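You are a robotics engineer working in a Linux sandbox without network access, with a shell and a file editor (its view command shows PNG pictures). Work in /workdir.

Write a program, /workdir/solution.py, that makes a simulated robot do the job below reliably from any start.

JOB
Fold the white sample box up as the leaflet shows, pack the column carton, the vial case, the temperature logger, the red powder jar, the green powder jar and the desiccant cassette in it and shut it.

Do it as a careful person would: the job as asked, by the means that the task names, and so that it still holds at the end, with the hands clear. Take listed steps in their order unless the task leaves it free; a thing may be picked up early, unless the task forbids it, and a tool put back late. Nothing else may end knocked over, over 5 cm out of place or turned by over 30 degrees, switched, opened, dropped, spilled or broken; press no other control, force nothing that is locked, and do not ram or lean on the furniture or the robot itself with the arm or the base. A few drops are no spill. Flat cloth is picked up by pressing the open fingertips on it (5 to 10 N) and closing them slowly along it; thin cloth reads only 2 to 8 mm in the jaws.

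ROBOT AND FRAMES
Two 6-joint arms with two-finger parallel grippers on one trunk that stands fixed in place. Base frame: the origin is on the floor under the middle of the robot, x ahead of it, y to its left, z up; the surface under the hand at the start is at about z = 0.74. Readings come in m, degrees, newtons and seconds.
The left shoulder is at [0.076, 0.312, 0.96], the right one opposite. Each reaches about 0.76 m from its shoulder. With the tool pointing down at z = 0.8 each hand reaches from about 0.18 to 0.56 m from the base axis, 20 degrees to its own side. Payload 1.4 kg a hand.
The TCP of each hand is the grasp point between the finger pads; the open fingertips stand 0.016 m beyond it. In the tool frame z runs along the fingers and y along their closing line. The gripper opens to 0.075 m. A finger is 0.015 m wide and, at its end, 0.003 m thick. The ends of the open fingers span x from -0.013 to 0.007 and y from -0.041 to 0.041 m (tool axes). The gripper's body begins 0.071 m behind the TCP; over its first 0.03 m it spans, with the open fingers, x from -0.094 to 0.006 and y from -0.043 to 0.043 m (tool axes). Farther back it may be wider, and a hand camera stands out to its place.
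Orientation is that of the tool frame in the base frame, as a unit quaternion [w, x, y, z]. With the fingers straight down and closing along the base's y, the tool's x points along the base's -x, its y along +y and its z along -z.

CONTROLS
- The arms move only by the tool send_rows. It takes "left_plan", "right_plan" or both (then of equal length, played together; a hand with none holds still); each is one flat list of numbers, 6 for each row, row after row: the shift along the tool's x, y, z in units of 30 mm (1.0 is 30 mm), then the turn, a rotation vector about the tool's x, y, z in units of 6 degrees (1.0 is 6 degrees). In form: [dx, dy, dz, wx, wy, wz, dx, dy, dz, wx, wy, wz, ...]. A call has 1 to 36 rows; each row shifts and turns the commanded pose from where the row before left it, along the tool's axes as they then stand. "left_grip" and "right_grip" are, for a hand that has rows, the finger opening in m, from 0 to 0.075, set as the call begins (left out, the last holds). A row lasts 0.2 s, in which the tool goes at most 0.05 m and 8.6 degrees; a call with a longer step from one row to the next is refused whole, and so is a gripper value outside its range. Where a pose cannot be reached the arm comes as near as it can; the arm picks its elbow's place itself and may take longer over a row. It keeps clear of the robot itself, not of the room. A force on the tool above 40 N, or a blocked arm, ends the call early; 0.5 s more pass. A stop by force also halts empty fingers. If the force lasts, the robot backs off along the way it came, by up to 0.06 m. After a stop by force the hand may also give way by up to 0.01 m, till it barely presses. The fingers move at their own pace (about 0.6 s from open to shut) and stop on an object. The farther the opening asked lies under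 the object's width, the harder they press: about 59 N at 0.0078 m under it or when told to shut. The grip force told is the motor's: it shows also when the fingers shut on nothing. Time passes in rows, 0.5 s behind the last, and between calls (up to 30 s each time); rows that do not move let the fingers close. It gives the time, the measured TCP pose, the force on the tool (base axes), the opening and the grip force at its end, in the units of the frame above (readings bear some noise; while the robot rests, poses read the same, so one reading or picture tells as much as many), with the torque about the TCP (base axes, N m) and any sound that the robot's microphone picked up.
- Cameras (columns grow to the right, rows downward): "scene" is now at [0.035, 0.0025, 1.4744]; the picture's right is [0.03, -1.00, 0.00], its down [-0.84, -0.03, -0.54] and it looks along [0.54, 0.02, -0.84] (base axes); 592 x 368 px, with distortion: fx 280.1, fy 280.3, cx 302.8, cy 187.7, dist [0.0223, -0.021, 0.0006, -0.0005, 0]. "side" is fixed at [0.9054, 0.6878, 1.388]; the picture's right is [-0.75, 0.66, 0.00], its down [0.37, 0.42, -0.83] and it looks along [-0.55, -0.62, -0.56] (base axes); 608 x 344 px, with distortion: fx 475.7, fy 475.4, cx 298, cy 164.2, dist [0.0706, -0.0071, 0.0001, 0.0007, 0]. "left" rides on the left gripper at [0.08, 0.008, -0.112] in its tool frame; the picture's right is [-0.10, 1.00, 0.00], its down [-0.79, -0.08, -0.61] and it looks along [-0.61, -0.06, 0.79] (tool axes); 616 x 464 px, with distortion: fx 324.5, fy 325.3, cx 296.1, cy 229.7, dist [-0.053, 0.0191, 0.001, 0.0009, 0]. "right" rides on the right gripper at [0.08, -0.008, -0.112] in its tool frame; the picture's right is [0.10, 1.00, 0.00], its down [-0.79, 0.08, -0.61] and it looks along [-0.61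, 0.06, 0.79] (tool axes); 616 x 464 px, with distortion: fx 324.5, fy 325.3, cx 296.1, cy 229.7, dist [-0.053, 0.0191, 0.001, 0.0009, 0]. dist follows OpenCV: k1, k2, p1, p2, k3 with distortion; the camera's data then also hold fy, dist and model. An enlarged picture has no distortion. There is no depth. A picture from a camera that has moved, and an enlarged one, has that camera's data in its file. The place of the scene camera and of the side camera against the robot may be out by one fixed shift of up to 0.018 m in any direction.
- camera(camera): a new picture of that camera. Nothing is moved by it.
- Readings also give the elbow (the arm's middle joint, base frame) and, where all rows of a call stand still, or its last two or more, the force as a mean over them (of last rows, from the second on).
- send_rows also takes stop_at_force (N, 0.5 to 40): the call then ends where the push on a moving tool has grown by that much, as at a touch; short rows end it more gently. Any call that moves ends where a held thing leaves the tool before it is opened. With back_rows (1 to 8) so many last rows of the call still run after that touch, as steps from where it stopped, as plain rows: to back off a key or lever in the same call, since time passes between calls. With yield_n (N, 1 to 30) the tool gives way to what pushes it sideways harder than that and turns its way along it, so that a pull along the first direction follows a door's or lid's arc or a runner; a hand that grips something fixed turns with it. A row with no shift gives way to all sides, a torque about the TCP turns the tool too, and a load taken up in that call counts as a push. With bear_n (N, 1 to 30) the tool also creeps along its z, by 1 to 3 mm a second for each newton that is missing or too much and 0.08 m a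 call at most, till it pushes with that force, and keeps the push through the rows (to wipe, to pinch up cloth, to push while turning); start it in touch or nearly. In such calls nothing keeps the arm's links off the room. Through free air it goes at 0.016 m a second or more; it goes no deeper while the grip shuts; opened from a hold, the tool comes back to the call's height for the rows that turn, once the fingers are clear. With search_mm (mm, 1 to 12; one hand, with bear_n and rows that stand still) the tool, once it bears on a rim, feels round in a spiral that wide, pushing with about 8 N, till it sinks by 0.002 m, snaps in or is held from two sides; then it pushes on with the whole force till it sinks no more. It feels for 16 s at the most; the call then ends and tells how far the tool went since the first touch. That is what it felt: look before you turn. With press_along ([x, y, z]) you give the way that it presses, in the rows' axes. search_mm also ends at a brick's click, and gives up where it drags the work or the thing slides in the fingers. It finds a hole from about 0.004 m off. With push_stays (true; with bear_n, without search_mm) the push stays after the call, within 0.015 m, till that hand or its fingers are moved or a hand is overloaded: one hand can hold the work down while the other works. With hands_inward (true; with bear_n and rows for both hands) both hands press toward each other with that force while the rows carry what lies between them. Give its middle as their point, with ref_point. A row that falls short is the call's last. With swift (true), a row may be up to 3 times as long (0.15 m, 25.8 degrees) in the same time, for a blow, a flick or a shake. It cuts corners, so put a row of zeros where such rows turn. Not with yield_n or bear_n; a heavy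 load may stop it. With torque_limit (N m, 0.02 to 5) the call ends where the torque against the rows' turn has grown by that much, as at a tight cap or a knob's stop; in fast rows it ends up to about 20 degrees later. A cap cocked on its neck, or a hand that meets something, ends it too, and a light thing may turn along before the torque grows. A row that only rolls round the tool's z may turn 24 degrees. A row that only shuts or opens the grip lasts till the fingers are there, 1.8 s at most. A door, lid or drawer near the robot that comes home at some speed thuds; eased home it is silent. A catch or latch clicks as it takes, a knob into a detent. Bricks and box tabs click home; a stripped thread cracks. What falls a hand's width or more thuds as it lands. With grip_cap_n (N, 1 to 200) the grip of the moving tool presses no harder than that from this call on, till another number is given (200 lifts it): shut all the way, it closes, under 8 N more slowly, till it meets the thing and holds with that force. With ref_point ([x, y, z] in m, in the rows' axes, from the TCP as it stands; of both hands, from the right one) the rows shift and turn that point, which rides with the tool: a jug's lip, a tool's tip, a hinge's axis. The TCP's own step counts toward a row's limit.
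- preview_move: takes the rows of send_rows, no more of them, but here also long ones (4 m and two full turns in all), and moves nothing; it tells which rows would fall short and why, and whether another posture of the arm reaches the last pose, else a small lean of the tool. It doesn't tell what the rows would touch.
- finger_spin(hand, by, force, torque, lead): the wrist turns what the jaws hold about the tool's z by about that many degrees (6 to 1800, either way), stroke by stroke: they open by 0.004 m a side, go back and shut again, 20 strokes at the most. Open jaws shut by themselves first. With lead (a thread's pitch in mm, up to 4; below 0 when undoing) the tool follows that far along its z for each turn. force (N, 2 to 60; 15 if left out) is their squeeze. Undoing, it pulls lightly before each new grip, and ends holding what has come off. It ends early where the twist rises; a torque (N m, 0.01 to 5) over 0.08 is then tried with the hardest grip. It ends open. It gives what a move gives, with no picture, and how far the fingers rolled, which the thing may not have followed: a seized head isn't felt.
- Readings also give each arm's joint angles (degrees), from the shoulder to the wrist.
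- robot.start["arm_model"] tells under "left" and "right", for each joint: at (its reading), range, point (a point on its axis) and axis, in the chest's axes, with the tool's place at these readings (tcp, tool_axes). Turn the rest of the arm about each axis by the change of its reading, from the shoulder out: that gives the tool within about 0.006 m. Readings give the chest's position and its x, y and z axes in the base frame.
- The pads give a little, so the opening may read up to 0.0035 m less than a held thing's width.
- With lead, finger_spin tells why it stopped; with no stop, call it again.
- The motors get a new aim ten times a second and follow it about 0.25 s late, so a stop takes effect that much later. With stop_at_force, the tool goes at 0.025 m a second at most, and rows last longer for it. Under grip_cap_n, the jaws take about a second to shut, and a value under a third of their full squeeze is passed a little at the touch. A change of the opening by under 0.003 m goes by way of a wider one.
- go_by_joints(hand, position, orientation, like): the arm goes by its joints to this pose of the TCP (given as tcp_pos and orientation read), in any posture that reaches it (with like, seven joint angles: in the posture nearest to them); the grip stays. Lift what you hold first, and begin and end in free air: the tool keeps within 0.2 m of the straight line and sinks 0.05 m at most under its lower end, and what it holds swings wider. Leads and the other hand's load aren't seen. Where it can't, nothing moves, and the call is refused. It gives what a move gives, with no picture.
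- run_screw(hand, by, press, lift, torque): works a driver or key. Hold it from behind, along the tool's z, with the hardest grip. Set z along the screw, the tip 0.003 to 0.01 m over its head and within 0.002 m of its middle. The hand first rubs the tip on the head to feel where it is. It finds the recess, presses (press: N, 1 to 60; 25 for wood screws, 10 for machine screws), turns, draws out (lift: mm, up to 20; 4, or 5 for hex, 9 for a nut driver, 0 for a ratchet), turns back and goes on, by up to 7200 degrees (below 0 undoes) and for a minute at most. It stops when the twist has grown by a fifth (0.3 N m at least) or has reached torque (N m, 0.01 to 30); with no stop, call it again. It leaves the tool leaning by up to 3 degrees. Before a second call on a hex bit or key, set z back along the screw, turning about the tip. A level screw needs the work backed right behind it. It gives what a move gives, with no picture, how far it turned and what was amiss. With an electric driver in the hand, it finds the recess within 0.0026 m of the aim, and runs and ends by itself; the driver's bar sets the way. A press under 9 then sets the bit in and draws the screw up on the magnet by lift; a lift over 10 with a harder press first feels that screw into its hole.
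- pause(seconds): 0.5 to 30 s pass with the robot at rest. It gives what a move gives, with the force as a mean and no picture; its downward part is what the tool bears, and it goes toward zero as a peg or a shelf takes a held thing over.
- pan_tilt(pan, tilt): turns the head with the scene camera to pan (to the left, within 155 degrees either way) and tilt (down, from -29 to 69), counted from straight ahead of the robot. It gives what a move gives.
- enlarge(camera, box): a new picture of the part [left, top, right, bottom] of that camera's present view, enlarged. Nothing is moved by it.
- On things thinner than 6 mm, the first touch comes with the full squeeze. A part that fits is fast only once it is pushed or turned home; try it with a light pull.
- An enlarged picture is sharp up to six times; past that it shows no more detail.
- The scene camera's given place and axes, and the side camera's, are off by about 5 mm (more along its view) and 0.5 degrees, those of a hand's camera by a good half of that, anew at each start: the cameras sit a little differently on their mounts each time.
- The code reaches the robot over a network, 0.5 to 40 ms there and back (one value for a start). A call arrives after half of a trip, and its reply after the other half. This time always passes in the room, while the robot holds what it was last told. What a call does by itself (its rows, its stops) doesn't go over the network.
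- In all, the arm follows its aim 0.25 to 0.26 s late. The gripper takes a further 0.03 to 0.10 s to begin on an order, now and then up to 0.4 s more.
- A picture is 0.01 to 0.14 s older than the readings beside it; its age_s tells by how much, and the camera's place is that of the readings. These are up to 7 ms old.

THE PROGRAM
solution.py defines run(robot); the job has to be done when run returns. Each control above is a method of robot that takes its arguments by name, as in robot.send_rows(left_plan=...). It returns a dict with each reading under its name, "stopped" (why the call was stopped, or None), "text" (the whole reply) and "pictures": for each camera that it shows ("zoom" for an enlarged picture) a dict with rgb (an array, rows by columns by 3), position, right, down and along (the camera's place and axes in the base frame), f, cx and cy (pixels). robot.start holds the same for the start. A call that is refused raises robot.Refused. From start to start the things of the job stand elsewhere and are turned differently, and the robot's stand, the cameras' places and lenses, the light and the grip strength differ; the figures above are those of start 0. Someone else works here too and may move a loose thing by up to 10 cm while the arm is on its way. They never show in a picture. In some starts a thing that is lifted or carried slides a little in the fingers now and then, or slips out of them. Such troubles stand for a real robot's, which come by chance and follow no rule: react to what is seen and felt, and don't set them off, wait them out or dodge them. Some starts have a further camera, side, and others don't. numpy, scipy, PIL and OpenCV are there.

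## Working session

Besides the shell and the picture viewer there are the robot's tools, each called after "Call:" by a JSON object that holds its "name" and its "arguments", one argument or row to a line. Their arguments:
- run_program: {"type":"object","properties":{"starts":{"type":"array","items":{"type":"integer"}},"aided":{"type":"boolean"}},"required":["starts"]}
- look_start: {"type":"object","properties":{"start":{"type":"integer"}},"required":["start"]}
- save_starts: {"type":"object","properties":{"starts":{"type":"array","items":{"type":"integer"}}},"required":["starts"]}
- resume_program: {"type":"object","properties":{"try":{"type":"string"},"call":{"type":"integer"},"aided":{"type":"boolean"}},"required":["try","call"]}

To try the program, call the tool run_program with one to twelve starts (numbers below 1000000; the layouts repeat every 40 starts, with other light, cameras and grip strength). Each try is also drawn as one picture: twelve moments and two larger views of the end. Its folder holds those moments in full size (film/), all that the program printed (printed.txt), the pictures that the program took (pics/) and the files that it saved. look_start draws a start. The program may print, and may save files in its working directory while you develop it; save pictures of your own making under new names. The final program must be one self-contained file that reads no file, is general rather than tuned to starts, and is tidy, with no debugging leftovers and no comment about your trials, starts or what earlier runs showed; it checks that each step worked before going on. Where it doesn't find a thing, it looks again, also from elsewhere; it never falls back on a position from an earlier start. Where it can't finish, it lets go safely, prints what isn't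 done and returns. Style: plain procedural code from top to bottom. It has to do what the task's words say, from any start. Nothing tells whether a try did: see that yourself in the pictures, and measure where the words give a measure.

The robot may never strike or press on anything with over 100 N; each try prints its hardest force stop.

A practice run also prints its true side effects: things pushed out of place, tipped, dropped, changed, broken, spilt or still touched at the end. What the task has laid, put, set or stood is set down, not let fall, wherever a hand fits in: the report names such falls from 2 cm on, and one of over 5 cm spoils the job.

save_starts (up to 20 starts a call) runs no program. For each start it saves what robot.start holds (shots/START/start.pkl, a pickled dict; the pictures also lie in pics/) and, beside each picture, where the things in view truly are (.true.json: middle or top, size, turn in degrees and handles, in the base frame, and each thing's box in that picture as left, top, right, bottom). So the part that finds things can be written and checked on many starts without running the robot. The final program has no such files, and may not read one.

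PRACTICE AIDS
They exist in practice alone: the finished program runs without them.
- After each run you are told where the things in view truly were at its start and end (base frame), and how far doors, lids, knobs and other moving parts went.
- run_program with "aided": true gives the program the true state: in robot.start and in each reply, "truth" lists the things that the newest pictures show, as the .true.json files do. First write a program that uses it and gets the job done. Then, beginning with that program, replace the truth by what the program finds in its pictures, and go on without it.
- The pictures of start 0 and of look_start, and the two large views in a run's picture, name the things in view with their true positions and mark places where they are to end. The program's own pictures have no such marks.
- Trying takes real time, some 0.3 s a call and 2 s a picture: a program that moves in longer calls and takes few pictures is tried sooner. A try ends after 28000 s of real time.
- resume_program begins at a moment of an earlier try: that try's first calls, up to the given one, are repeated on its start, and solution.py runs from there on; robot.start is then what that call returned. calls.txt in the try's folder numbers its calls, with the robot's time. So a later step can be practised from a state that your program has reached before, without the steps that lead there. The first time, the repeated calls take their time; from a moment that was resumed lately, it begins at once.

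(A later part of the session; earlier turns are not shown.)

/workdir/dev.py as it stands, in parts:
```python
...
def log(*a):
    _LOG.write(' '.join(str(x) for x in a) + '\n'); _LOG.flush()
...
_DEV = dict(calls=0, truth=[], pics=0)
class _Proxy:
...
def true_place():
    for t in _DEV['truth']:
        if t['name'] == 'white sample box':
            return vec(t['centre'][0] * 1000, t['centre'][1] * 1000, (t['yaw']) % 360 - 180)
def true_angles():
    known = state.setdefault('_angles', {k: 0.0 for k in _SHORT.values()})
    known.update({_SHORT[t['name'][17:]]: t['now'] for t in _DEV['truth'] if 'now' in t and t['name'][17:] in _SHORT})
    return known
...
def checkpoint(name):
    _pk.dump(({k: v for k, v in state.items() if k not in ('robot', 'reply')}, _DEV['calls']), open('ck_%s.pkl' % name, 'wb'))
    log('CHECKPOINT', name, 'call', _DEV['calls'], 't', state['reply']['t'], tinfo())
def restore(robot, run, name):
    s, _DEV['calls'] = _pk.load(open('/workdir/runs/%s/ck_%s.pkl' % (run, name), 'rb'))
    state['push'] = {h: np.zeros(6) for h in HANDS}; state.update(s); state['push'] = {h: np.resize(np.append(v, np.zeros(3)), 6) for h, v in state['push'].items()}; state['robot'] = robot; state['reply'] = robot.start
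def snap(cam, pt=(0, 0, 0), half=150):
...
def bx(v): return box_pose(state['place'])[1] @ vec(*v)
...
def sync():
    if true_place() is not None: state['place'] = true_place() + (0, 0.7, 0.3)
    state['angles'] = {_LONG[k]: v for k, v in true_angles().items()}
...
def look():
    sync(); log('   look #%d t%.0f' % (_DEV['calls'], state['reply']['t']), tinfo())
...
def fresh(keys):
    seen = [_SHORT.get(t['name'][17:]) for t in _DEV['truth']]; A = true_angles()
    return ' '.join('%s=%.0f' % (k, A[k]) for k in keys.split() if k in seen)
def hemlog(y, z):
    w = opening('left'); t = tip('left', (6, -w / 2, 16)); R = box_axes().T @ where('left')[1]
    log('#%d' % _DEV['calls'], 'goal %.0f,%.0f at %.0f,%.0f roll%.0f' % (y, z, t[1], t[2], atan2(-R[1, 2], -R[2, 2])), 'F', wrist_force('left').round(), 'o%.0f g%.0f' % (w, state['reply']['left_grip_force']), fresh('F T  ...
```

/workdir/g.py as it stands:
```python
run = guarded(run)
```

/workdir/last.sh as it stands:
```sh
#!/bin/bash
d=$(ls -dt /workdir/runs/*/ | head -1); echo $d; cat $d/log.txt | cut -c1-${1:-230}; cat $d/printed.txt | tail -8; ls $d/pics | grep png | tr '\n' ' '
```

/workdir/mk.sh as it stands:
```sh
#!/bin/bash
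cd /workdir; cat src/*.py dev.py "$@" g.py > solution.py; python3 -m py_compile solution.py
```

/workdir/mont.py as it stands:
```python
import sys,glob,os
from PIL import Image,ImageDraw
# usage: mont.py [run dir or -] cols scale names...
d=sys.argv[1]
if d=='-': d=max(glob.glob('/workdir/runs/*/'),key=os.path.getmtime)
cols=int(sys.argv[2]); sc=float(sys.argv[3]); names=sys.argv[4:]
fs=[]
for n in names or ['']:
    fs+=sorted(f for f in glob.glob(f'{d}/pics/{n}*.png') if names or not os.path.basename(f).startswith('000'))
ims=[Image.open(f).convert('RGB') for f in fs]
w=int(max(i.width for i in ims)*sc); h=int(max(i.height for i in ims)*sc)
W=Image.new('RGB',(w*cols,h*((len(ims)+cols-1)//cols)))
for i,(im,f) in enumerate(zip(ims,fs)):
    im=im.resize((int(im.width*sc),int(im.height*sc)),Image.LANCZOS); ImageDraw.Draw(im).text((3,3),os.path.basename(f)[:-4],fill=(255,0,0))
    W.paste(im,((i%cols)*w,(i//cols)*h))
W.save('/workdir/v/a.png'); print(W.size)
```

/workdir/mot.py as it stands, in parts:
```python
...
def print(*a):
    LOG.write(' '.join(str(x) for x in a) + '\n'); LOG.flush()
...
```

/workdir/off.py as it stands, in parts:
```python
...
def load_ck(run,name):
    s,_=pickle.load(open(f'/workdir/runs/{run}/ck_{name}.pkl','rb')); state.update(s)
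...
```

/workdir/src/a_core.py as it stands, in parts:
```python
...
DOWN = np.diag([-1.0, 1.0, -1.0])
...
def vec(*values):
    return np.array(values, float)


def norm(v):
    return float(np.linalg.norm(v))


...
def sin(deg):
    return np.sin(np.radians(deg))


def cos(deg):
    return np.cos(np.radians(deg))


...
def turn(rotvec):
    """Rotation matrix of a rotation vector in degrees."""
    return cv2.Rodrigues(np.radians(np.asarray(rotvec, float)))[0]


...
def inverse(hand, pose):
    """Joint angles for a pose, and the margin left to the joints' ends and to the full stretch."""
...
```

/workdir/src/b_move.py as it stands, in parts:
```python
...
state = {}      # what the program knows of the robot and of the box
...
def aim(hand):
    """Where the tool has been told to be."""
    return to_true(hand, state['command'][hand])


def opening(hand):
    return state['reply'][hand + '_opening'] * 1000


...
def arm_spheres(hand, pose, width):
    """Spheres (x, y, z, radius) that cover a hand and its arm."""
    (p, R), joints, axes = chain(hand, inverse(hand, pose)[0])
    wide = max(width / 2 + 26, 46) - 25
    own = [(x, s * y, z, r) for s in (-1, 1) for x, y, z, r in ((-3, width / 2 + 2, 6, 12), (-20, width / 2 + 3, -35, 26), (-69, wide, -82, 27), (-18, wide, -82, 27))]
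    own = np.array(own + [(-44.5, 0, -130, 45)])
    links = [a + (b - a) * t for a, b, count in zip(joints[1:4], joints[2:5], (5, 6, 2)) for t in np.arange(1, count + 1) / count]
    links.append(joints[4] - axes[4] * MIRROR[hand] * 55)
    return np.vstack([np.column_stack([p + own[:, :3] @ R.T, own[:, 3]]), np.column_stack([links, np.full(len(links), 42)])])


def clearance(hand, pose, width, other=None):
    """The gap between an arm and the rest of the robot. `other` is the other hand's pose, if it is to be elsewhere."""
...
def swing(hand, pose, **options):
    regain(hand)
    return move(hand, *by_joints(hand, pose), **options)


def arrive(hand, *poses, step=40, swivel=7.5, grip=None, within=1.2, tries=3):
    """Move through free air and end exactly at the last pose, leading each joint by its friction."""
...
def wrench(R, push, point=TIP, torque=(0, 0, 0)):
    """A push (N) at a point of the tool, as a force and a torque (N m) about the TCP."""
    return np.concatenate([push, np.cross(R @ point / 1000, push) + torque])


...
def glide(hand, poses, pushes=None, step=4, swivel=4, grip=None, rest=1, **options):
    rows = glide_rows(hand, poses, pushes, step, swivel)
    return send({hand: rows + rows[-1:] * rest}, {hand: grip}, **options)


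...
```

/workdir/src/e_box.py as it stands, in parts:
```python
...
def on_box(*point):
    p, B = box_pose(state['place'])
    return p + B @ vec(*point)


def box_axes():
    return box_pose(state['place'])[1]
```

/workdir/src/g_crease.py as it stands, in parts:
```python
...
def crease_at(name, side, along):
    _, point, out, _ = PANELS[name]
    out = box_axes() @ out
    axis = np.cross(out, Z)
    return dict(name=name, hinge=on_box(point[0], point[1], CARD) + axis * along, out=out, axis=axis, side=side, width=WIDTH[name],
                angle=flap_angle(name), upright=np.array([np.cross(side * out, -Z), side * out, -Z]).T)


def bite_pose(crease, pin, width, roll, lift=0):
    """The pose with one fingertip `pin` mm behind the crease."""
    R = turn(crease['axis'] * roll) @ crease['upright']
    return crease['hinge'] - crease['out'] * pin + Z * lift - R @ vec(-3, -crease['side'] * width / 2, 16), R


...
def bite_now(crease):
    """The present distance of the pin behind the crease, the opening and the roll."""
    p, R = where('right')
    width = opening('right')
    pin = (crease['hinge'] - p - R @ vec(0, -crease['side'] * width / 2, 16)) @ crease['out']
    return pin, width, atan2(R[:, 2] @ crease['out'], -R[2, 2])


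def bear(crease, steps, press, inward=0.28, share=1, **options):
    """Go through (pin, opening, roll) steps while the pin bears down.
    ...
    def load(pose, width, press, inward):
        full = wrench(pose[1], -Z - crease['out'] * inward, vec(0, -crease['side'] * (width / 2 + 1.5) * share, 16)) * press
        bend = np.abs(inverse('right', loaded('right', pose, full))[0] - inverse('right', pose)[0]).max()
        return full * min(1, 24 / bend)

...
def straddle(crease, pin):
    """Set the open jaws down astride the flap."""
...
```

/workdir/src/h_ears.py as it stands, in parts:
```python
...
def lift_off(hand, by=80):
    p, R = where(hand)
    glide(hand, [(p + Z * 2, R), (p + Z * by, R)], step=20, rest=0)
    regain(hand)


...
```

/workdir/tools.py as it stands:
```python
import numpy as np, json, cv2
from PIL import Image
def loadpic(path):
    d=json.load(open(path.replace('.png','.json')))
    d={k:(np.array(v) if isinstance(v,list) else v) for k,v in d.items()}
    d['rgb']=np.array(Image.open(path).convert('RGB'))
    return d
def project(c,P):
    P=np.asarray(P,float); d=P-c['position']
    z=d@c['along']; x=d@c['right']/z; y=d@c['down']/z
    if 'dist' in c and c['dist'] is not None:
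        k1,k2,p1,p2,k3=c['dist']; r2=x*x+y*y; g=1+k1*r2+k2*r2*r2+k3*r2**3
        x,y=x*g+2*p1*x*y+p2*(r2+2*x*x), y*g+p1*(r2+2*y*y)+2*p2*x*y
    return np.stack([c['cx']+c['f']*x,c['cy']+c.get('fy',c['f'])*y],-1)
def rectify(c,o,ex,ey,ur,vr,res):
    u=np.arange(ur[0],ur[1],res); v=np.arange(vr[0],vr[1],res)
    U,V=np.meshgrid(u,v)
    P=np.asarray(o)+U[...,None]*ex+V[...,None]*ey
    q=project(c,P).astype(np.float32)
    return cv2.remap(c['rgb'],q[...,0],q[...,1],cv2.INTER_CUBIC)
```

```bash
cd /workdir && cat off.py
python3 - <<'EOF'
import re
s=open('src/b_move.py').read()
s=s.replace("own = np.array(own + [(-44.5, 0, -130, 45)])","own = np.array(own + [(-44.5, 0, -130, 45), (78, 0, -115, 24)])")
open('src/b_move.py','w').write(s)
EOF
cat > t.py <<'EOF'
exec(open('off.py').read())
import pickle
s,_=pickle.load(open('runs/048_start17/ck_released.pkl','rb')); state.update(s)
state['reply']={'left_opening':0.036,'right_opening':0.054}
def hp(x,y,z,roll,width,lean):
    R = box_axes() @ turn(-X * roll) @ turn(-Y * lean) @ DOWN
    return on_box(x, y, z) - R @ vec(6, -width / 2, 16), R
for place in ([392,-208,1],[385,-260,0],[385,-260,-20],[420,-240,0]):
  state['place']=np.array(place,float)
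  for xr in (25,40):
    c=crease_at('front wall',1,xr); pr=bite_pose(c,31.6,54,25)
    for xl in (-70,-50):
        print(place,xr,xl,[ (lean, int(min(min(inverse('left',hp(xl,*st,lean))[1],99) for st in ((60,80,15,36),(62,45,15,28),(76,24,2,10)))), int(min(clearance('left',hp(xl,*st,lean),st[3],pr) for st in ((60,80,15,36),(62,45,15,28),(76,24,2,10))))) for lean in (10,20,30,40)])
EOF
python3 t.py
```

```text
import glob,pickle,os,json
for _f in sorted(glob.glob('/workdir/src/*.py')): exec(compile(open(_f).read(),_f,'exec'))
from tools import loadpic
from PIL import Image
np.set_printoptions(suppress=True,linewidth=200,precision=1)
class _R: pass
def begin_off(start):
    r=_R(); r.start=pickle.load(open(f'/workdir/shots/{start}/start.pkl','rb')); begin(r)
def load_ck(run,name):
    s,_=pickle.load(open(f'/workdir/runs/{run}/ck_{name}.pkl','rb')); state.update(s)
def view_off(path):
    pic=loadpic(path); kind=os.path.basename(path)[4:-4]
    if kind in HANDS:
        read=compose(given_pose(pic),invert(state['mount'][kind]))
        v=make_view(pic,hand_camera_pose(kind,to_true(kind,read))); v.update(hand=kind,read=read)
    else:
        v=make_view(pic,nudged(given_pose(pic),state['scene_error'])); v['given']=given_pose(pic)
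    return v
def dots(im,px,col,r=1):
    for q in np.clip(px,-999,9999): cv2.circle(im,(int(round(q[0])),int(round(q[1]))),r,col,-1)
def grid(ims,cols,path='/workdir/v/a.png',sc=1):
    h=max(i.shape[0] for i in ims); w=max(i.shape[1] for i in ims)
    W=np.zeros((h*((len(ims)+cols-1)//cols),w*cols,3),np.uint8)
    for k,i in enumerate(ims): W[(k//cols)*h:(k//cols)*h+i.shape[0],(k%cols)*w:(k%cols)*w+i.shape[1]]=i
    if sc!=1: W=cv2.resize(W,None,fx=sc,fy=sc,interpolation=cv2.INTER_AREA)
    Image.fromarray(W).save(path)
[392, -208, 1] 25 -70 [(10, 33, -10), (20, 43, -3), (30, 52, -8), (40, 52, -6)]
[392, -208, 1] 25 -50 [(10, 25, -15), (20, 42, -10), (30, 52, -4), (40, 52, -8)]
[392, -208, 1] 40 -70 [(10, 33, -5), (20, 43, -9), (30, 52, -6), (40, 52, -6)]
[392, -208, 1] 40 -50 [(10, 25, -10), (20, 42, -6), (30, 52, -7), (40, 52, -5)]
[385, -260, 0] 25 -70 [(10, -4, -6), (20, 16, -3), (30, 35, -8), (40, 50, -12)]
[385, -260, 0] 25 -50 [(10, -14, -8), (20, 8, -10), (30, 28, -4), (40, 47, -8)]
[385, -260, 0] 40 -70 [(10, -4, -1), (20, 16, -9), (30, 35, -6), (40, 50, -12)]
[385, -260, 0] 40 -50 [(10, -14, -2), (20, 8, -6), (30, 28, -7), (40, 47, -5)]
[385, -260, -20] 25 -70 [(10, -7, -4), (20, 28, -3), (30, 58, -8), (40, 63, -3)]
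[385, -260, -20] 25 -50 [(10, -23, 0), (20, 12, -10), (30, 48, -4), (40, 63, -8)]
[385, -260, -20] 40 -70 [(10, -7, -1), (20, 28, -9), (30, 58, -6), (40, 63, 4)]
[385, -260, -20] 40 -50 [(10, -23, -1), (20, 12, -6), (30, 48, -7), (40, 63, -5)]
[420, -240, 0] 25 -70 [(10, -5, -5), (20, 18, -3), (30, 41, -8), (40, 53, -3)]
[420, -240, 0] 25 -50 [(10, -16, -5), (20, 8, -10), (30, 32, -4), (40, 53, -8)]
[420, -240, 0] 40 -70 [(10, -5, -1), (20, 18, -9), (30, 41, -6), (40, 53, 4)]
[420, -240, 0] 40 -50 [(10, -16, -2), (20, 8, -6), (30, 32, -7), (40, 53, -5)]
```

```bash
cd /workdir && cat > t.py <<'EOF'
exec(open('off.py').read())
load_ck('048_start17','released')
state['reply']={'left_opening':0.036,'right_opening':0.054}
def hp(x,y,z,roll,width,lean):
    R = box_axes() @ turn(-X * roll) @ turn(-Y * lean) @ DOWN
    return on_box(x, y, z) - R @ vec(6, -width / 2, 16), R
def who(pl,wl,pr,wr):
    a=arm_spheres('left',pl,wl); b=arm_spheres('right',pr,wr)
    D=np.linalg.norm(a[:,None,:3]-b[:,:3],axis=2)-a[:,None,3]-b[:,3]
    i,j=np.unravel_index(D.argmin(),D.shape); return int(D.min()),int(i),int(j)
for place in ([392,-208,1],):
  state['place']=np.array(place,float)
  for xr,rr in ((40,25),(40,35),(45,35)):
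    c=crease_at('front wall',1,xr); pr=bite_pose(c,31.6,58,rr)
    for xl in (-75,-60):
      for roll in (15,30):
        print(xr,rr,xl,roll,[ (lean, min(who(hp(xl,y,z,roll,w,lean),w,pr,58) for y,z,w in ((60,80,36),(62,45,28),(68,32,20)))) for lean in (0,10,20,30)])
EOF
python3 t.py
```

```text
40 25 -75 15 [(0, (-4, 1, 9)), (10, (-1, 1, 9)), (20, (3, 1, 9)), (30, (9, 1, 9))]
40 25 -75 30 [(0, (8, 1, 9)), (10, (11, 1, 9)), (20, (15, 1, 9)), (30, (20, 1, 9))]
40 25 -60 15 [(0, (-9, 2, 7)), (10, (-4, 1, 9)), (20, (-2, 1, 9)), (30, (1, 1, 9))]
40 25 -60 30 [(0, (3, 2, 7)), (10, (9, 1, 9)), (20, (11, 1, 9)), (30, (14, 1, 9))]
40 35 -75 15 [(0, (12, 2, 7)), (10, (20, 1, 9)), (20, (23, 1, 9)), (30, (28, 1, 9))]
40 35 -75 30 [(0, (25, 2, 5)), (10, (33, 1, 9)), (20, (36, 1, 9)), (30, (40, 1, 9))]
40 35 -60 15 [(0, (1, 2, 7)), (10, (18, 1, 9)), (20, (19, 1, 9)), (30, (22, 1, 9))]
40 35 -60 30 [(0, (14, 2, 5)), (10, (31, 1, 9)), (20, (33, 1, 9)), (30, (35, 1, 9))]
45 35 -75 15 [(0, (16, 2, 7)), (10, (21, 1, 9)), (20, (25, 1, 9)), (30, (30, 1, 9))]
45 35 -75 30 [(0, (28, 2, 5)), (10, (34, 1, 9)), (20, (38, 1, 9)), (30, (42, 1, 9))]
45 35 -60 15 [(0, (4, 2, 7)), (10, (18, 1, 9)), (20, (20, 1, 9)), (30, (24, 1, 9))]
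45 35 -60 30 [(0, (18, 2, 5)), (10, (31, 1, 9)), (20, (34, 1, 9)), (30, (36, 1, 9))]
```

```bash
cd /workdir && cat > e23.py <<'EOF'
def hp(y,z,roll,width,lean=20,x=-65):
    R = box_axes() @ turn(-X * roll) @ turn(-Y * lean) @ DOWN
    return on_box(x, y, z) - R @ vec(6, -width / 2, 16), R
def rlog(crease, tag):
    pin, w, roll = bite_now(crease)
    log('#%d' % _DEV['calls'], tag, 'd%.1f o%.1f r%.1f g%.0f' % (pin, w, roll, state['reply']['right_grip_force']), fresh('F T I nS fS nFE fFE'), (true_place() - state['place']).round() if true_place() is not None else '')
def run(robot):
    robot = _Proxy(robot); restore(robot, '048_start17', 'released'); look()
    lift_off('left', 60)
    swing('left', hp(150, 110, 28, 36), grip=36, grip_cap_n=200)
    crease = crease_at('front wall', 1, 40); pin = 31.6
    straddle(crease, pin); rlog(crease, 'down')
    bear(crease, [(pin, 75, -2)], 22, share=0.9); rlog(crease, 'press')
    for roll, w in ((12, 70), (24, 63), (35, 60)):
        bear(crease, [(pin, w, roll)], 22, 0.2, rest=2, grip=w); rlog(crease, 'roll')
    for _ in range(3):
        F = true_angles()['F']
        if F < 85:
            w = opening('right') - (87 - F) * 0.75
            bear(crease, [(bite_now(crease)[0], w, 35)], 22, 0.2, rest=3, grip=w); rlog(crease, 'more')
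    checkpoint('die'); snap('side', (0, 60, 30), 130)
    arrive('left', hp(60, 95, 28, 36), hp(60, 78, 28, 36), step=15, within=2); hemlog(60, 78)
    for y, z, roll, w, fy, fz in ((60, 62, 28, 36, 0, -2), (60, 53, 28, 36, 0, -6), (62, 45, 26, 30, 1, -9), (66, 36, 22, 24, 2, -11), (70, 30, 18, 19, 2, -10)):
        pose = hp(y, z, roll, w)
        glide('left', [pose], [wrench(pose[1], bx((0, fy, fz)), vec(6, -w / 2, 16))], grip=w, rest=2); hemlog(y, z)
    checkpoint('plunged'); snap('side', (0, 60, 30), 130)
    pose = hp(76, 26, 10, 12)
    glide('left', [pose], [wrench(pose[1], bx((0, 0, -8)))], grip=0, grip_cap_n=55, rest=4); hemlog(76, 26)
    checkpoint('clamped'); snap('side', (0, 60, 30), 130)
EOF
./mk.sh e23.py
```

```text
(no output)
```

Call:
{"name": "resume_program", "arguments": {
  "try": "048_start17",
  "call": 307,
  "aided": true
}}

```text
start 17: the program ran to its end; ended at 623 s after 25 calls; force stops 1, the hardest at 40 N; side effects: sample box is still touched; sample box roll is still touched; sample box left front ear is still touched; sample box inner is still touched; sample box left side is still touched; picture: runs/049_start17/film.png
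truly, at the start (base frame, m): white sample box middle [0.433, -0.177, 0.741], turned 175.0 degrees; column carton middle [0.537, 0.143, 0.754], turned -93.0 degrees; white sample box inside top [0.433, -0.178, 0.743], turned 175.0 degrees; vial case middle [0.471, 0.191, 0.754], turned -102.0 degrees; temperature logger middle [0.462, 0.098, 0.752], turned -16.0 degrees; red powder jar middle [0.4, 0.206, 0.754], turned -96.0 degrees; green powder jar middle [0.39, 0.107, 0.754], turned -96.0 degrees; desiccant cassette middle [0.338, 0.162, 0.753], turned -101.0 degrees; steel sample tray middle [0.437, 0.152, 0.746], turned -96.0 degrees; white sample box right front ear middle [0.317, -0.054, 0.741], turned to -0.0 degrees (shut 90.0, open 0.0); white sample box right side middle [0.307, -0.166, 0.741], turned to 0.0 degrees (shut 90.0, open 0.0); white sample box inner wall middle [0.446, -0.012, 0.741], turned to -0.0 degrees (shut 90.0, open 0.0); white sample box wall top middle [0.444, -0.039, 0.741], turned to -0.0 degrees (shut 90.0, open 0.0); white sample box front wall middle [0.442, -0.066, 0.741], turned to -0.0 degrees (shut 90.0, open 0.0); white sample box right back ear middle [0.299, -0.276, 0.741], turned to 0.0 degrees (shut 90.0, open 0.0); white sample box back wall middle [0.424, -0.287, 0.741], turned to -0.0 degrees (shut 90.0, open 0.0)
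truly, at the end (base frame, m): white sample box middle [0.394, -0.23, 0.741], turned -178.0 degrees; column carton middle [0.537, 0.143, 0.754], turned -93.0 degrees; white sample box inside top [0.394, -0.232, 0.743], turned -178.0 degrees; vial case middle [0.471, 0.191, 0.754], turned -102.0 degrees; temperature logger middle [0.462, 0.098, 0.752], turned -16.0 degrees; red powder jar middle [0.4, 0.206, 0.754], turned -96.0 degrees; green powder jar middle [0.39, 0.107, 0.754], turned -96.0 degrees; desiccant cassette middle [0.338, 0.162, 0.753], turned -101.0 degrees; white sample box front wall middle [0.392, -0.145, 0.766], turned to 92.4 degrees (shut 90.0, open 0.0); white sample box left front ear middle [0.474, -0.152, 0.773], turned to 104.3 degrees (shut 90.0, open 0.0); white sample box wall top middle [0.392, -0.146, 0.793], turned to 3.3 degrees (shut 90.0, open 0.0); white sample box inner wall middle [0.392, -0.169, 0.804], turned to 66.3 degrees (shut 90.0, open 0.0); white sample box right front ear middle [0.314, -0.156, 0.77], turned to 102.6 degrees (shut 90.0, open 0.0); white sample box left side middle [0.503, -0.227, 0.764], turned to 71.0 degrees (shut 90.0, open 0.0); white sample box right side middle [0.288, -0.233, 0.765], turned to 79.7 degrees (shut 90.0, open 0.0); white sample box left back ear middle [0.482, -0.32, 0.772], turned to 70.1 degrees (shut 90.0, open 0.0)
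truly, parts that move: white sample box right front ear turns from 90 (shut) to 0 (open) degrees: -0 at the start, -6.9 to 131.7 on the way, 102.6 at the end; white sample box right side turns from 90 (shut) to 0 (open) degrees: 0 at the start, 0 to 86.4 on the way, 79.7 at the end; white sample box inner wall turns from 90 (shut) to 0 (open) degrees: -0 at the start, -0.3 to 141 on the way, 66.3 at the end; white sample box wall top turns from 90 (shut) to 0 (open) degrees: -0 at the start, -0.1 to 14.2 on the way, 3.3 at the end; white sample box front wall turns from 90 (shut) to 0 (open) degrees: -0 at the start, -0.3 to 92.4 on the way, 92.4 at the end; white sample box right back ear turns from 90 (shut) to 0 (open) degrees: 0 at the start, -6.6 to 133.5 on the way, 75.7 at the end; white sample box back wall turns from 90 (shut) to 0 (open) degrees: -0 at the start, -0.1 to 0.3 on the way, 0.1 at the end; white sample box left side turns from 90 (shut) to 0 (open) degrees: 75.1 at the start, 70.7 to 139.6 on the way, 71 at the end
```

```bash
cd /workdir && ./last.sh
```

```text
/workdir/runs/049_start17/
   look #307 t586 nS=84 fS=82 nFE~88 fFE~88 nBE=76 fBE=70 F=52 T=4 I=70 box [ 392. -208.    1.]
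#312 down d30.0 o74.8 r-2.0 g0 F=49 T=4 I=77 nS=84 fS=82 nFE=82 fFE=80 [ 0. -1. -0.]
#313 press d32.5 o74.8 r-2.1 g0 F=49 T=4 I=77 nS=84 fS=82 nFE=82 fFE=80 [ 0. -1. -0.]
#314 roll d31.9 o69.1 r11.3 g0 F=52 T=4 I=70 nS=83 fS=81 nFE=82 fFE=81 [ 0.  0. -0.]
#315 roll d30.3 o62.1 r23.4 g0 F=67 T=3 I=70 nS=82 fS=80 nFE=85 fFE=84 [ 0. -2. -0.]
#316 roll d31.3 o58.3 r33.0 g0 F=79 T=3 I=70 nS=81 fS=74 nFE=87 fFE=86 [ 0. -2. -0.]
  #317 STOP row 2 (right hand): the force on the tool passed its limit  of 5
#317 more d21.7 o52.6 r35.3 g1 F=62 T=3 I=68 nS=81 fS=72 nFE=83 fFE=79 [ -2. -12.  -0.]
#318 more d28.2 o34.0 r33.4 g3 F=83 T=4 I=69 nS=80 fS=71 nFE=88 fFE=90 [  2. -22.   1.]
#319 more d29.9 o33.4 r34.1 g12 F=85 T=3 I=68 nS=80 fS=71 nFE=88 fFE=93 [  2. -23.   1.]
CHECKPOINT die call 319 t 605.3 nS=80 fS=71 nFE=88 fFE=93 nBE~76 fBE=70 F=85 T=3 I=68 box [ 394. -230.    2.]
#324 goal 60,78 at 61,76 roll28 F [-1. -1. -0.] o36 g0 F=86 T=3 I=68 nS=80 fS=71 nFE=89 fFE=94 [  2. -23.   1.]
#325 goal 60,62 at 67,59 roll26 F [ 1. -3. -6.] o36 g0 F=87 T=3 I=68 nS=80 fS=71 nFE=89 fFE=95 [  2. -23.   1.]
#326 goal 60,53 at 63,59 roll28 F [  1.  -4. -12.] o37 g2 F=90 T=3 I=66 nS=80 fS=71 nFE=90 fFE=100 [  2. -23.   1.]
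#327 goal 62,45 at 61,58 roll27 F [  2.  -5. -19.] o30 g2 F=91 T=3 I=66 nS=80 fS=71 nFE=94 fFE=102 [  2. -23.   1.]
#328 goal 66,36 at 61,57 roll25 F [  2.  -4. -24.] o25 g3 F=92 T=3 I=66 nS=80 fS=71 nFE=98 fFE=103 [  2. -23.   1.]
#329 goal 70,30 at 61,57 roll21 F [  3.  -5. -24.] o19 g2 F=92 T=3 I=66 nS=80 fS=71 nFE=102 fFE=104 [  2. -23.   1.]
CHECKPOINT plunged call 329 t 620.0 nS=80 fS=71 nFE=102 fFE=104 nBE~76 fBE=70 F=92 T=3 I=66 box [ 394. -230.    2.]
#331 goal 76,26 at 111,1 roll4 F [ 1. -2. -7.] o0 g40 F=92 T=3 I=66 nS=80 fS=71 nFE=103 fFE=104 [  2. -23.   1.]
CHECKPOINT clamped call 331 t 623.0 nS=80 fS=71 nFE=103 fFE=104 nBE~76 fBE=70 F=92 T=3 I=66 box [ 394. -230.    2.]
375_zoom.png 385_zoom.png 387_zoom.png 
```

```bash
cd /workdir && python3 mont.py - 2 1 && tail -30 runs/049_start17/calls.txt | cut -c1-260 | sed -n 14,18p
```

```text
(1216, 692)
316 600.9 s send_rows
317 601.6 s send_rows
318 604.0 s send_rows
319 605.3 s send_rows
320 605.3 s enlarge
```

View /workdir/v/a.png

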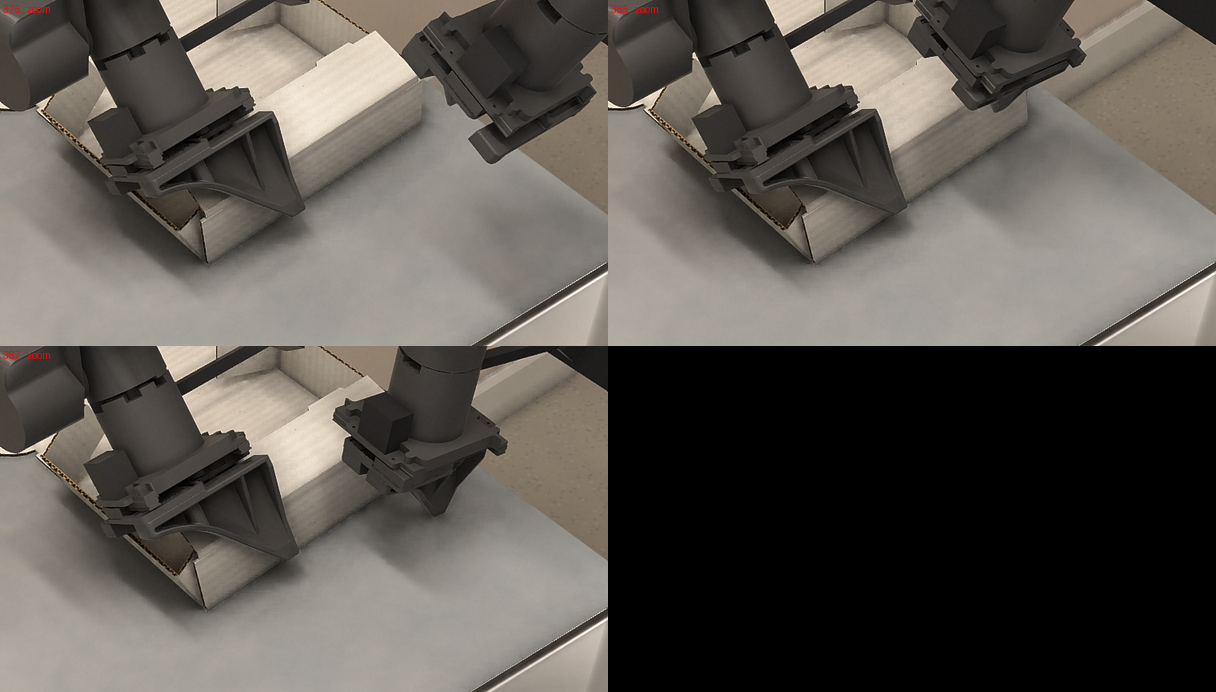

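```bash
cd /workdir && python3 - <<'EOF'
s=open('e23.py').read()
s=s.replace("x=-65","x=-72").replace("crease_at('front wall', 1, 40)","crease_at('front wall', 1, 24)")
s=s.replace("bear(crease, [(pin, 75, -2)], 22, share=0.9)","bear(crease, [(pin, 75, -2)], 17, 0.1, share=0.9)")
s=s.replace("((12, 70), (24, 63), (35, 60))","((12, 66), (24, 58), (33, 55))").replace("[(pin, w, roll)], 22, 0.2","[(pin, w, roll)], 17, 0.15")
s=s.replace("(87 - F) * 0.75","(86 - F) * 0.6").replace("if F < 85","if F < 84").replace("w, 35)], 22, 0.2","w, 33)], 17, 0.15")
s=s.replace("checkpoint('die');","sync(); checkpoint('die');")
open('e23.py','w').write(s)
EOF
./mk.sh e23.py
```

```text
(no output)
```

Call:
{"name": "resume_program", "arguments": {
  "try": "048_start17",
  "call": 307,
  "aided": true
}}

```text
start 17: the program ran to its end; ended at 616 s after 22 calls; force stops 0; side effects: sample box is still touched; sample box inner is still touched; picture: runs/050_start17/film.png
truly, at the start (base frame, m): white sample box middle [0.433, -0.177, 0.741], turned 175.0 degrees; column carton middle [0.537, 0.143, 0.754], turned -93.0 degrees; white sample box inside top [0.433, -0.178, 0.743], turned 175.0 degrees; vial case middle [0.471, 0.191, 0.754], turned -102.0 degrees; temperature logger middle [0.462, 0.098, 0.752], turned -16.0 degrees; red powder jar middle [0.4, 0.206, 0.754], turned -96.0 degrees; green powder jar middle [0.39, 0.107, 0.754], turned -96.0 degrees; desiccant cassette middle [0.338, 0.162, 0.753], turned -101.0 degrees; steel sample tray middle [0.437, 0.152, 0.746], turned -96.0 degrees; white sample box right front ear middle [0.317, -0.054, 0.741], turned to -0.0 degrees (shut 90.0, open 0.0); white sample box right side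 middle [0.307, -0.166, 0.741], turned to 0.0 degrees (shut 90.0, open 0.0); white sample box inner wall middle [0.446, -0.012, 0.741], turned to -0.0 degrees (shut 90.0, open 0.0); white sample box wall top middle [0.444, -0.039, 0.741], turned to -0.0 degrees (shut 90.0, open 0.0); white sample box front wall middle [0.442, -0.066, 0.741], turned to -0.0 degrees (shut 90.0, open 0.0); white sample box right back ear middle [0.299, -0.276, 0.741], turned to 0.0 degrees (shut 90.0, open 0.0); white sample box back wall middle [0.424, -0.287, 0.741], turned to -0.0 degrees (shut 90.0, open 0.0)
truly, at the end (base frame, m): white sample box middle [0.403, -0.222, 0.741], turned -174.0 degrees; column carton middle [0.537, 0.143, 0.754], turned -93.0 degrees; white sample box inside top [0.403, -0.223, 0.743], turned -174.0 degrees; vial case middle [0.471, 0.191, 0.754], turned -102.0 degrees; temperature logger middle [0.462, 0.098, 0.752], turned -16.0 degrees; red powder jar middle [0.4, 0.206, 0.754], turned -96.0 degrees; green powder jar middle [0.39, 0.107, 0.754], turned -96.0 degrees; desiccant cassette middle [0.338, 0.162, 0.753], turned -101.0 degrees; white sample box front wall middle [0.393, -0.131, 0.765], turned to 78.7 degrees (shut 90.0, open 0.0); white sample box inner wall middle [0.395, -0.149, 0.791], turned to 102.7 degrees (shut 90.0, open 0.0); white sample box wall top middle [0.392, -0.126, 0.792], turned to 7.9 degrees (shut 90.0, open 0.0); white sample box left front ear middle [0.468, -0.13, 0.769], turned to 87.7 degrees (shut 90.0, open 0.0); white sample box right side middle [0.3, -0.233, 0.766], turned to 85.5 degrees (shut 90.0, open 0.0); white sample box left side middle [0.506, -0.21, 0.766], turned to 83.5 degrees (shut 90.0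, open 0.0); white sample box left back ear middle [0.491, -0.305, 0.768], turned to 70.3 degrees (shut 90.0, open 0.0); white sample box right back ear middle [0.336, -0.32, 0.767], turned to 75.5 degrees (shut 90.0, open 0.0)
truly, parts that move: white sample box right front ear turns from 90 (shut) to 0 (open) degrees: -0 at the start, -0 to 90 on the way, 88.1 at the end; white sample box right side turns from 90 (shut) to 0 (open) degrees: 0 at the start, 0 to 85.5 on the way, 85.5 at the end; white sample box inner wall turns from 90 (shut) to 0 (open) degrees: -0 at the start, -0 to 106.9 on the way, 102.7 at the end; white sample box wall top turns from 90 (shut) to 0 (open) degrees: -0 at the start, -0 to 7.9 on the way, 7.9 at the end; white sample box front wall turns from 90 (shut) to 0 (open) degrees: -0 at the start, -0 to 90.1 on the way, 78.7 at the end; white sample box right back ear turns from 90 (shut) to 0 (open) degrees: 0 at the start, 0 to 75.7 on the way, 75.5 at the end; white sample box back wall turns from 90 (shut) to 0 (open) degrees: -0 at the start, -0 to 0.1 on the way, 0.1 at the end; white sample box left back ear turns from 90 (shut) to 0 (open) degrees: 70.4 at the start, 70.3 to 70.4 on the way, 70.3 at the end
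```

```bash
cd /workdir && ./last.sh; python3 mont.py - 2 1
```

```text
/workdir/runs/050_start17/
   look #307 t586 nS=84 fS=82 nFE~88 fFE~88 nBE=76 fBE=70 F=52 T=4 I=70 box [ 392. -208.    1.]
#312 down d29.6 o74.8 r-2.0 g0 F=49 T=4 I=77 nS=84 fS=82 nFE=82 fFE=80 [ 0. -1. -0.]
#313 press d30.1 o74.8 r-2.1 g0 F=49 T=4 I=77 nS=84 fS=82 nFE=82 fFE=80 [ 0. -1. -0.]
#314 roll d28.8 o65.4 r11.9 g0 F=55 T=4 I=70 nS=83 fS=81 nFE=83 fFE=81 [ 0.  0. -0.]
#315 roll d27.5 o57.6 r23.9 g0 F=72 T=4 I=70 nS=82 fS=79 nFE=86 fFE=85 [ 0. -1. -0.]
#316 roll d28.1 o53.6 r32.7 g0 F=84 T=4 I=70 nS=81 fS=79 nFE=88 fFE=88 [ 0. -1. -0.]
#317 more d27.0 o51.6 r32.9 g0 F=86 T=4 I=70 nS=81 fS=78 nFE=89 fFE=88 [ 0. -1. -0.]
CHECKPOINT die call 317 t 601.8 nS=81 fS=78 nFE=89 fFE=88 nBE~76 fBE=70 F=86 T=4 I=70 box [ 392. -208.    1.]
#321 goal 60,78 at 60,77 roll28 F [-1. -2. -2.] o36 g0 F=86 T=4 I=70 nS=81 fS=78 nFE=89 fFE=88 [ 0. -1. -0.]
#322 goal 60,62 at 64,59 roll27 F [ 0. -2. -4.] o36 g0 F=86 T=6 I=88 nS=81 fS=78 nFE=89 fFE=88 [ 0. -1. -0.]
#323 goal 60,53 at 60,56 roll28 F [  0.  -3. -10.] o37 g2 F=90 T=6 I=89 nS=81 fS=79 nFE=90 fFE=94 [ 0. -1. -0.]
#324 goal 62,45 at 61,55 roll28 F [  1.  -3. -17.] o31 g8 F=89 T=2 I=96 nS=81 fS=79 nFE=89 fFE=92 [ 0. -1. -0.]
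  #325 TEXT ["left hand out of reach, approached as far as the arm can: row 4 (row 4: the arm would meet the robot's body; short by 0.008 m and 2.0 degrees)"]
#325 goal 66,36 at 70,47 roll23 F [0. 0. 0.] o25 g15 F=88 T=1 I=107 nS=81 fS=81 nFE=89 fFE=89 [ 0. -1. -0.]
  #326 TEXT ["left hand out of reach, approached as far as the arm can: row 1 (row 1: the arm would meet the robot's body; short by 0.028 m and 6.0 degrees)"]
  #326 STOP row 2 (left hand): the held thing left the tool; the comman of 6
#326 goal 70,30 at 61,57 roll25 F [0. 0. 0.] o32 g0 F=81 T=5 I=98 nS=82 fS=82 nFE=88 fFE=88 [ 7. -7.  4.]
CHECKPOINT plunged call 326 t 613.8 nS=82 fS=82 nFE=88 fFE=88 nBE~76 fBE=70 F=81 T=5 I=98 box [ 399. -214.    5.]
#328 goal 76,26 at 71,56 roll13 F [  1.  -4. -18.] o0 g35 F=79 T=8 I=103 nS=86 fS=84 nFE=88 fFE=88 [ 11. -15.   5.]
CHECKPOINT clamped call 328 t 616.4 nS=86 fS=84 nFE=88 fFE=88 nBE~76 fBE=70 F=79 T=8 I=103 box [ 403. -222.    6.]
373_zoom.png 382_zoom.png 385_zoom.png (1216, 692)
```

View /workdir/v/a.png

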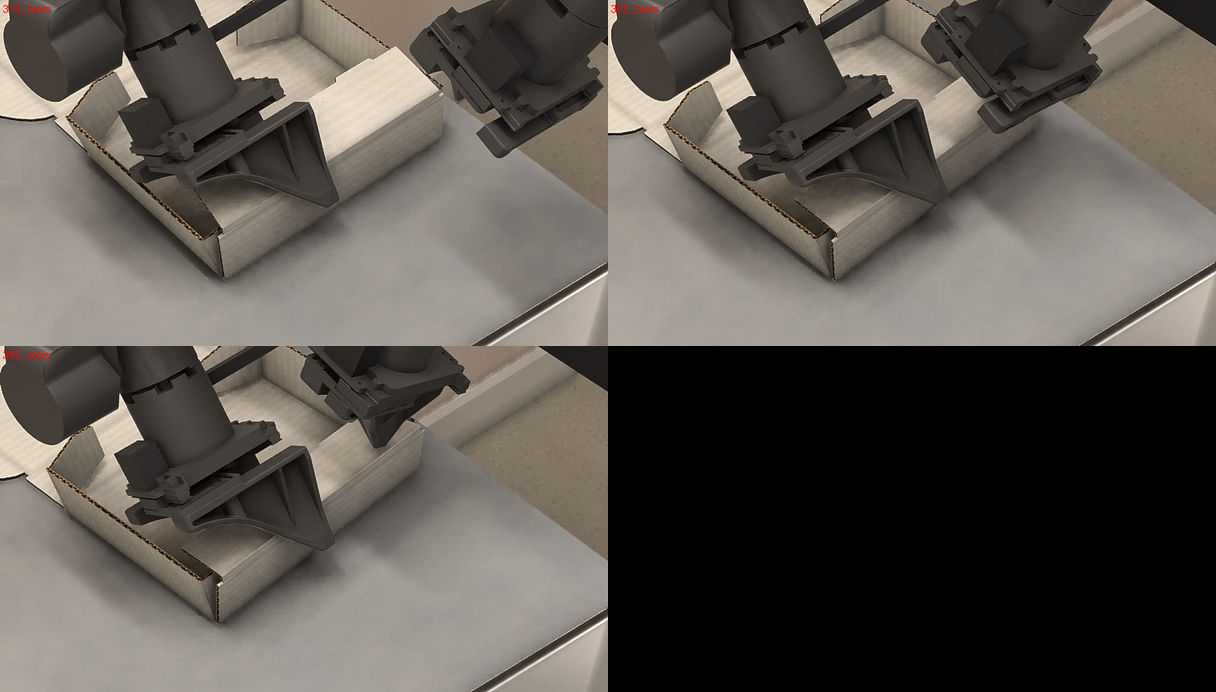

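```bash
cd /workdir && cat > e24.py <<'EOF'
def hp(y,z,roll,width,lean=20,x=-72):
    R = box_axes() @ turn(-X * roll) @ turn(-Y * lean) @ DOWN
    return on_box(x, y, z) - R @ vec(6, -width / 2, 16), R
def rlog(crease, tag):
    pin, w, roll = bite_now(crease)
    log('#%d' % _DEV['calls'], tag, 'd%.1f o%.1f r%.1f g%.0f' % (pin, w, roll, state['reply']['right_grip_force']), fresh('F T I nS fS nFE fFE'), (true_place() - state['place']).round() if true_place() is not None else '')
def gap():
    log('   gap cmd-cmd %.0f cmd-real %.0f' % (clearance('left', aim('left'), opening('left'), aim('right')), clearance('left', aim('left'), opening('left'))))
def run(robot):
    robot = _Proxy(robot); restore(robot, '050_start17', 'die'); look()
    crease = crease_at('front wall', 1, 24)
    arrive('left', hp(54, 95, 24, 52), hp(54, 80, 24, 52), step=15, within=2, grip=52); hemlog(54, 80)
    for beta, f in ((-10, 2), (5, 5), (20, 7), (35, 8), (50, 9), (62, 9)):
        y, z = 88 - 34 * cos(beta), 57 - 34 * sin(beta)
        pose = hp(y, z, 24 if beta < 40 else 20, 52)
        ok = glide('left', [pose], [wrench(pose[1], bx((0, f * sin(max(beta, 0)), -f * cos(beta))), vec(6, -26, 16))], rest=2); hemlog(y, z); gap()
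        if not ok: return
    checkpoint('plunged'); snap('side', (0, 60, 30), 130)
    for y, z, roll, w, fy, fz in ((72, 27, 15, 30, 7, -6), (74, 26, 10, 18, 3, -8), (78, 25, 3, 9, 0, -8)):
        pose = hp(y, z, roll, w)
        ok = glide('left', [pose], [wrench(pose[1], bx((0, fy, fz)))], grip=w if w > 10 else 0, grip_cap_n=55, rest=3); hemlog(y, z); gap()
        if not ok: break
    checkpoint('clamped'); snap('side', (0, 60, 30), 130)
EOF
./mk.sh e24.py
```

```text
(no output)
```

Call:
{"name": "resume_program", "arguments": {
  "try": "050_start17",
  "call": 317,
  "aided": true
}}

```text
start 17: the program ran to its end; ended at 614 s after 7 calls; force stops 0; side effects: sample box roll is still touched; sample box inner is still touched; picture: runs/051_start17/film.png
truly, at the start (base frame, m): white sample box middle [0.433, -0.177, 0.741], turned 175.0 degrees; column carton middle [0.537, 0.143, 0.754], turned -93.0 degrees; white sample box inside top [0.433, -0.178, 0.743], turned 175.0 degrees; vial case middle [0.471, 0.191, 0.754], turned -102.0 degrees; temperature logger middle [0.462, 0.098, 0.752], turned -16.0 degrees; red powder jar middle [0.4, 0.206, 0.754], turned -96.0 degrees; green powder jar middle [0.39, 0.107, 0.754], turned -96.0 degrees; desiccant cassette middle [0.338, 0.162, 0.753], turned -101.0 degrees; steel sample tray middle [0.437, 0.152, 0.746], turned -96.0 degrees; white sample box right front ear middle [0.317, -0.054, 0.741], turned to -0.0 degrees (shut 90.0, open 0.0); white sample box right side middle [0.307, -0.166, 0.741], turned to 0.0 degrees (shut 90.0, open 0.0); white sample box inner wall middle [0.446, -0.012, 0.741], turned to -0.0 degrees (shut 90.0, open 0.0); white sample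 box wall top middle [0.444, -0.039, 0.741], turned to -0.0 degrees (shut 90.0, open 0.0); white sample box front wall middle [0.442, -0.066, 0.741], turned to -0.0 degrees (shut 90.0, open 0.0); white sample box right back ear middle [0.299, -0.276, 0.741], turned to 0.0 degrees (shut 90.0, open 0.0); white sample box back wall middle [0.424, -0.287, 0.741], turned to -0.0 degrees (shut 90.0, open 0.0)
truly, at the end (base frame, m): white sample box middle [0.394, -0.213, 0.742], turned -178.0 degrees; column carton middle [0.537, 0.143, 0.754], turned -93.0 degrees; white sample box inside top [0.394, -0.214, 0.743], turned -178.0 degrees; vial case middle [0.471, 0.191, 0.754], turned -102.0 degrees; temperature logger middle [0.462, 0.098, 0.752], turned -16.0 degrees; red powder jar middle [0.4, 0.206, 0.754], turned -96.0 degrees; green powder jar middle [0.39, 0.107, 0.754], turned -96.0 degrees; desiccant cassette middle [0.338, 0.162, 0.753], turned -101.0 degrees; white sample box front wall middle [0.392, -0.121, 0.765], turned to 77.6 degrees (shut 90.0, open 0.0); white sample box wall top middle [0.392, -0.116, 0.792], turned to 6.4 degrees (shut 90.0, open 0.0); white sample box inner wall middle [0.392, -0.139, 0.795], turned to 96.8 degrees (shut 90.0, open 0.0); white sample box left front ear middle [0.469, -0.126, 0.77], turned to 86.8 degrees (shut 90.0, open 0.0); white sample box right side middle [0.289, -0.216, 0.765], turned to 81.3 degrees (shut 90.0, open 0.0); white sample box left side middle [0.5, -0.21, 0.765], turned to 80.4 degrees (shut 90.0, open 0.0); white sample box right back ear middle [0.317, -0.305, 0.769], turned to 75.7 degrees (shut 90.0, open 0.0); white sample box left back ear middle [0.477, -0.303, 0.769], turned to 70.4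 degrees (shut 90.0, open 0.0)
truly, parts that move: white sample box right front ear turns from 90 (shut) to 0 (open) degrees: -0 at the start, -0 to 89.8 on the way, 87 at the end; white sample box right side turns from 90 (shut) to 0 (open) degrees: 0 at the start, 0 to 83.9 on the way, 81.3 at the end; white sample box inner wall turns from 90 (shut) to 0 (open) degrees: -0 at the start, -0 to 96.8 on the way, 96.8 at the end; white sample box wall top turns from 90 (shut) to 0 (open) degrees: -0 at the start, -0 to 6.4 on the way, 6.4 at the end; white sample box front wall turns from 90 (shut) to 0 (open) degrees: -0 at the start, -0 to 90 on the way, 77.6 at the end; white sample box right back ear turns from 90 (shut) to 0 (open) degrees: 0 at the start, 0 to 75.7 on the way, 75.7 at the end; white sample box back wall turns from 90 (shut) to 0 (open) degrees: -0 at the start, -0 to 0.1 on the way, 0.1 at the end; white sample box left back ear turns from 90 (shut) to 0 (open) degrees: 70.4 at the start, 70.4 to 70.4 on the way, 70.4 at the end
```

```bash
cd /workdir && ./last.sh; python3 mont.py - 2 1
```

```text
/workdir/runs/051_start17/
   look #317 t602 nS=81 fS=78 nFE=89 fFE=88 nBE~76 fBE=70 F=86 T=4 I=70 box [ 392. -208.    1.]
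#320 goal 54,80 at 53,80 roll24 F [-1.  0.  1.] o52 g0 F=86 T=4 I=70 nS=81 fS=78 nFE=89 fFE=88 [ 0. -1. -0.]
#321 goal 55,63 at 59,61 roll24 F [-0. -1. -3.] o52 g1 F=86 T=5 I=87 nS=81 fS=78 nFE=89 fFE=88 [ 0. -1. -0.]
   gap cmd-cmd 12 cmd-real 12
#322 goal 54,54 at 56,58 roll24 F [-0. -1. -8.] o53 g1 F=87 T=5 I=90 nS=81 fS=78 nFE=89 fFE=90 [ 0. -1. -0.]
   gap cmd-cmd 7 cmd-real 7
#323 goal 56,45 at 55,54 roll26 F [ -0.   1. -12.] o53 g3 F=90 T=5 I=92 nS=81 fS=79 nFE=90 fFE=94 [ 0. -1. -0.]
   gap cmd-cmd -1 cmd-real -1
  #324 STOP row 7 (left hand): the arm was blocked (hand on something o of 7
#324 goal 60,37 at 46,57 roll29 F [0. 0. 0.] o53 g0 F=78 T=6 I=97 nS=81 fS=80 nFE=87 fFE=87 [ 2. -6.  1.]
   gap cmd-cmd 20 cmd-real 14
ls: cannot access '/workdir/runs/051_start17//pics': No such file or directory
Traceback (most recent call last):
  File "/workdir/mont.py", line 11, in <module>
    w=int(max(i.width for i in ims)*sc); h=int(max(i.height for i in ims)*sc)
          ~~~^^^^^^^^^^^^^^^^^^^^^^
ValueError: max() iterable argument is empty
```

```bash
cd /workdir && cut -c1-150 runs/045_start17/log.txt | grep -v "^   look" | head -70; grep -h -o "nS=1[4-9][0-9]\|fS=1[4-9][0-9]\|[nf][FB]E=1[4-9][0-9]\|[nf]W=1[4-9][0-9]\| I=1[4-9][0-9]\|LF=1[3-9][0-9]" runs/*/log.txt | sort | uniq -c | awk '{printf "%s(%s) ", $2, $1}'
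```

```text
#135 -- near wall d45 o40 r0 N0 f2 g0 lag3  b0
#140 draw d45 o55 r32 N24 f21 g0 lag87 nS=105 b0
#141 draw d45 o36 r30 N24 f22 g0 lag88 nS=134 b0
#142 draw d43 o31 r31 N25 f21 g5 lag92 nS=140 nFE=-12 nBE=-12 b0
#143 flat d41 o31 r23 N26 f22 g5 lag71 nS=143 nFE=-18 nBE=-18 b0
#144 flat d38 o30 r16 N25 f23 g4 lag56 nS=143 nFE=-20 nBE=-20 b0
#145 flat d34 o30 r11 N26 f22 g4 lag45 nS=141 nFE=-16 nBE=-16 b-1
#146 open d35 o74 r11 N12 f9 g0 lag17 nS=84 nFE=-6 nBE=-7 b-1
#147 -- far wall d179 o74 r-0 N-0 f2 g0 lag3  b-0
#152 draw d59 o56 r30 N14 f12 g0 lag101 fS=110 b-1
  #153 STOP row 4 (right hand): the arm was blocked (hand on something  of 4
CHECKPOINT walls call 155 t 286.4 nS=84 fS=75 nFE~-6 nBE~-7 box [ 368. -221.    1.]
I=143(1) LF=143(1) LF=159(1) LF=160(1) fFE=161(2) fS=140(1) fS=141(1) fW=157(1) fW=160(1) nBE=142(2) nBE=144(1) nFE=140(1) nFE=141(2) nFE=143(1) nFE=149(1) nFE=154(1) nFE=161(2) nFE=168(1) nFE=169(1) nS=140(2) nS=141(5) nS=142(3) nS=143(2) nW=155(1) nW=156(2) 
```

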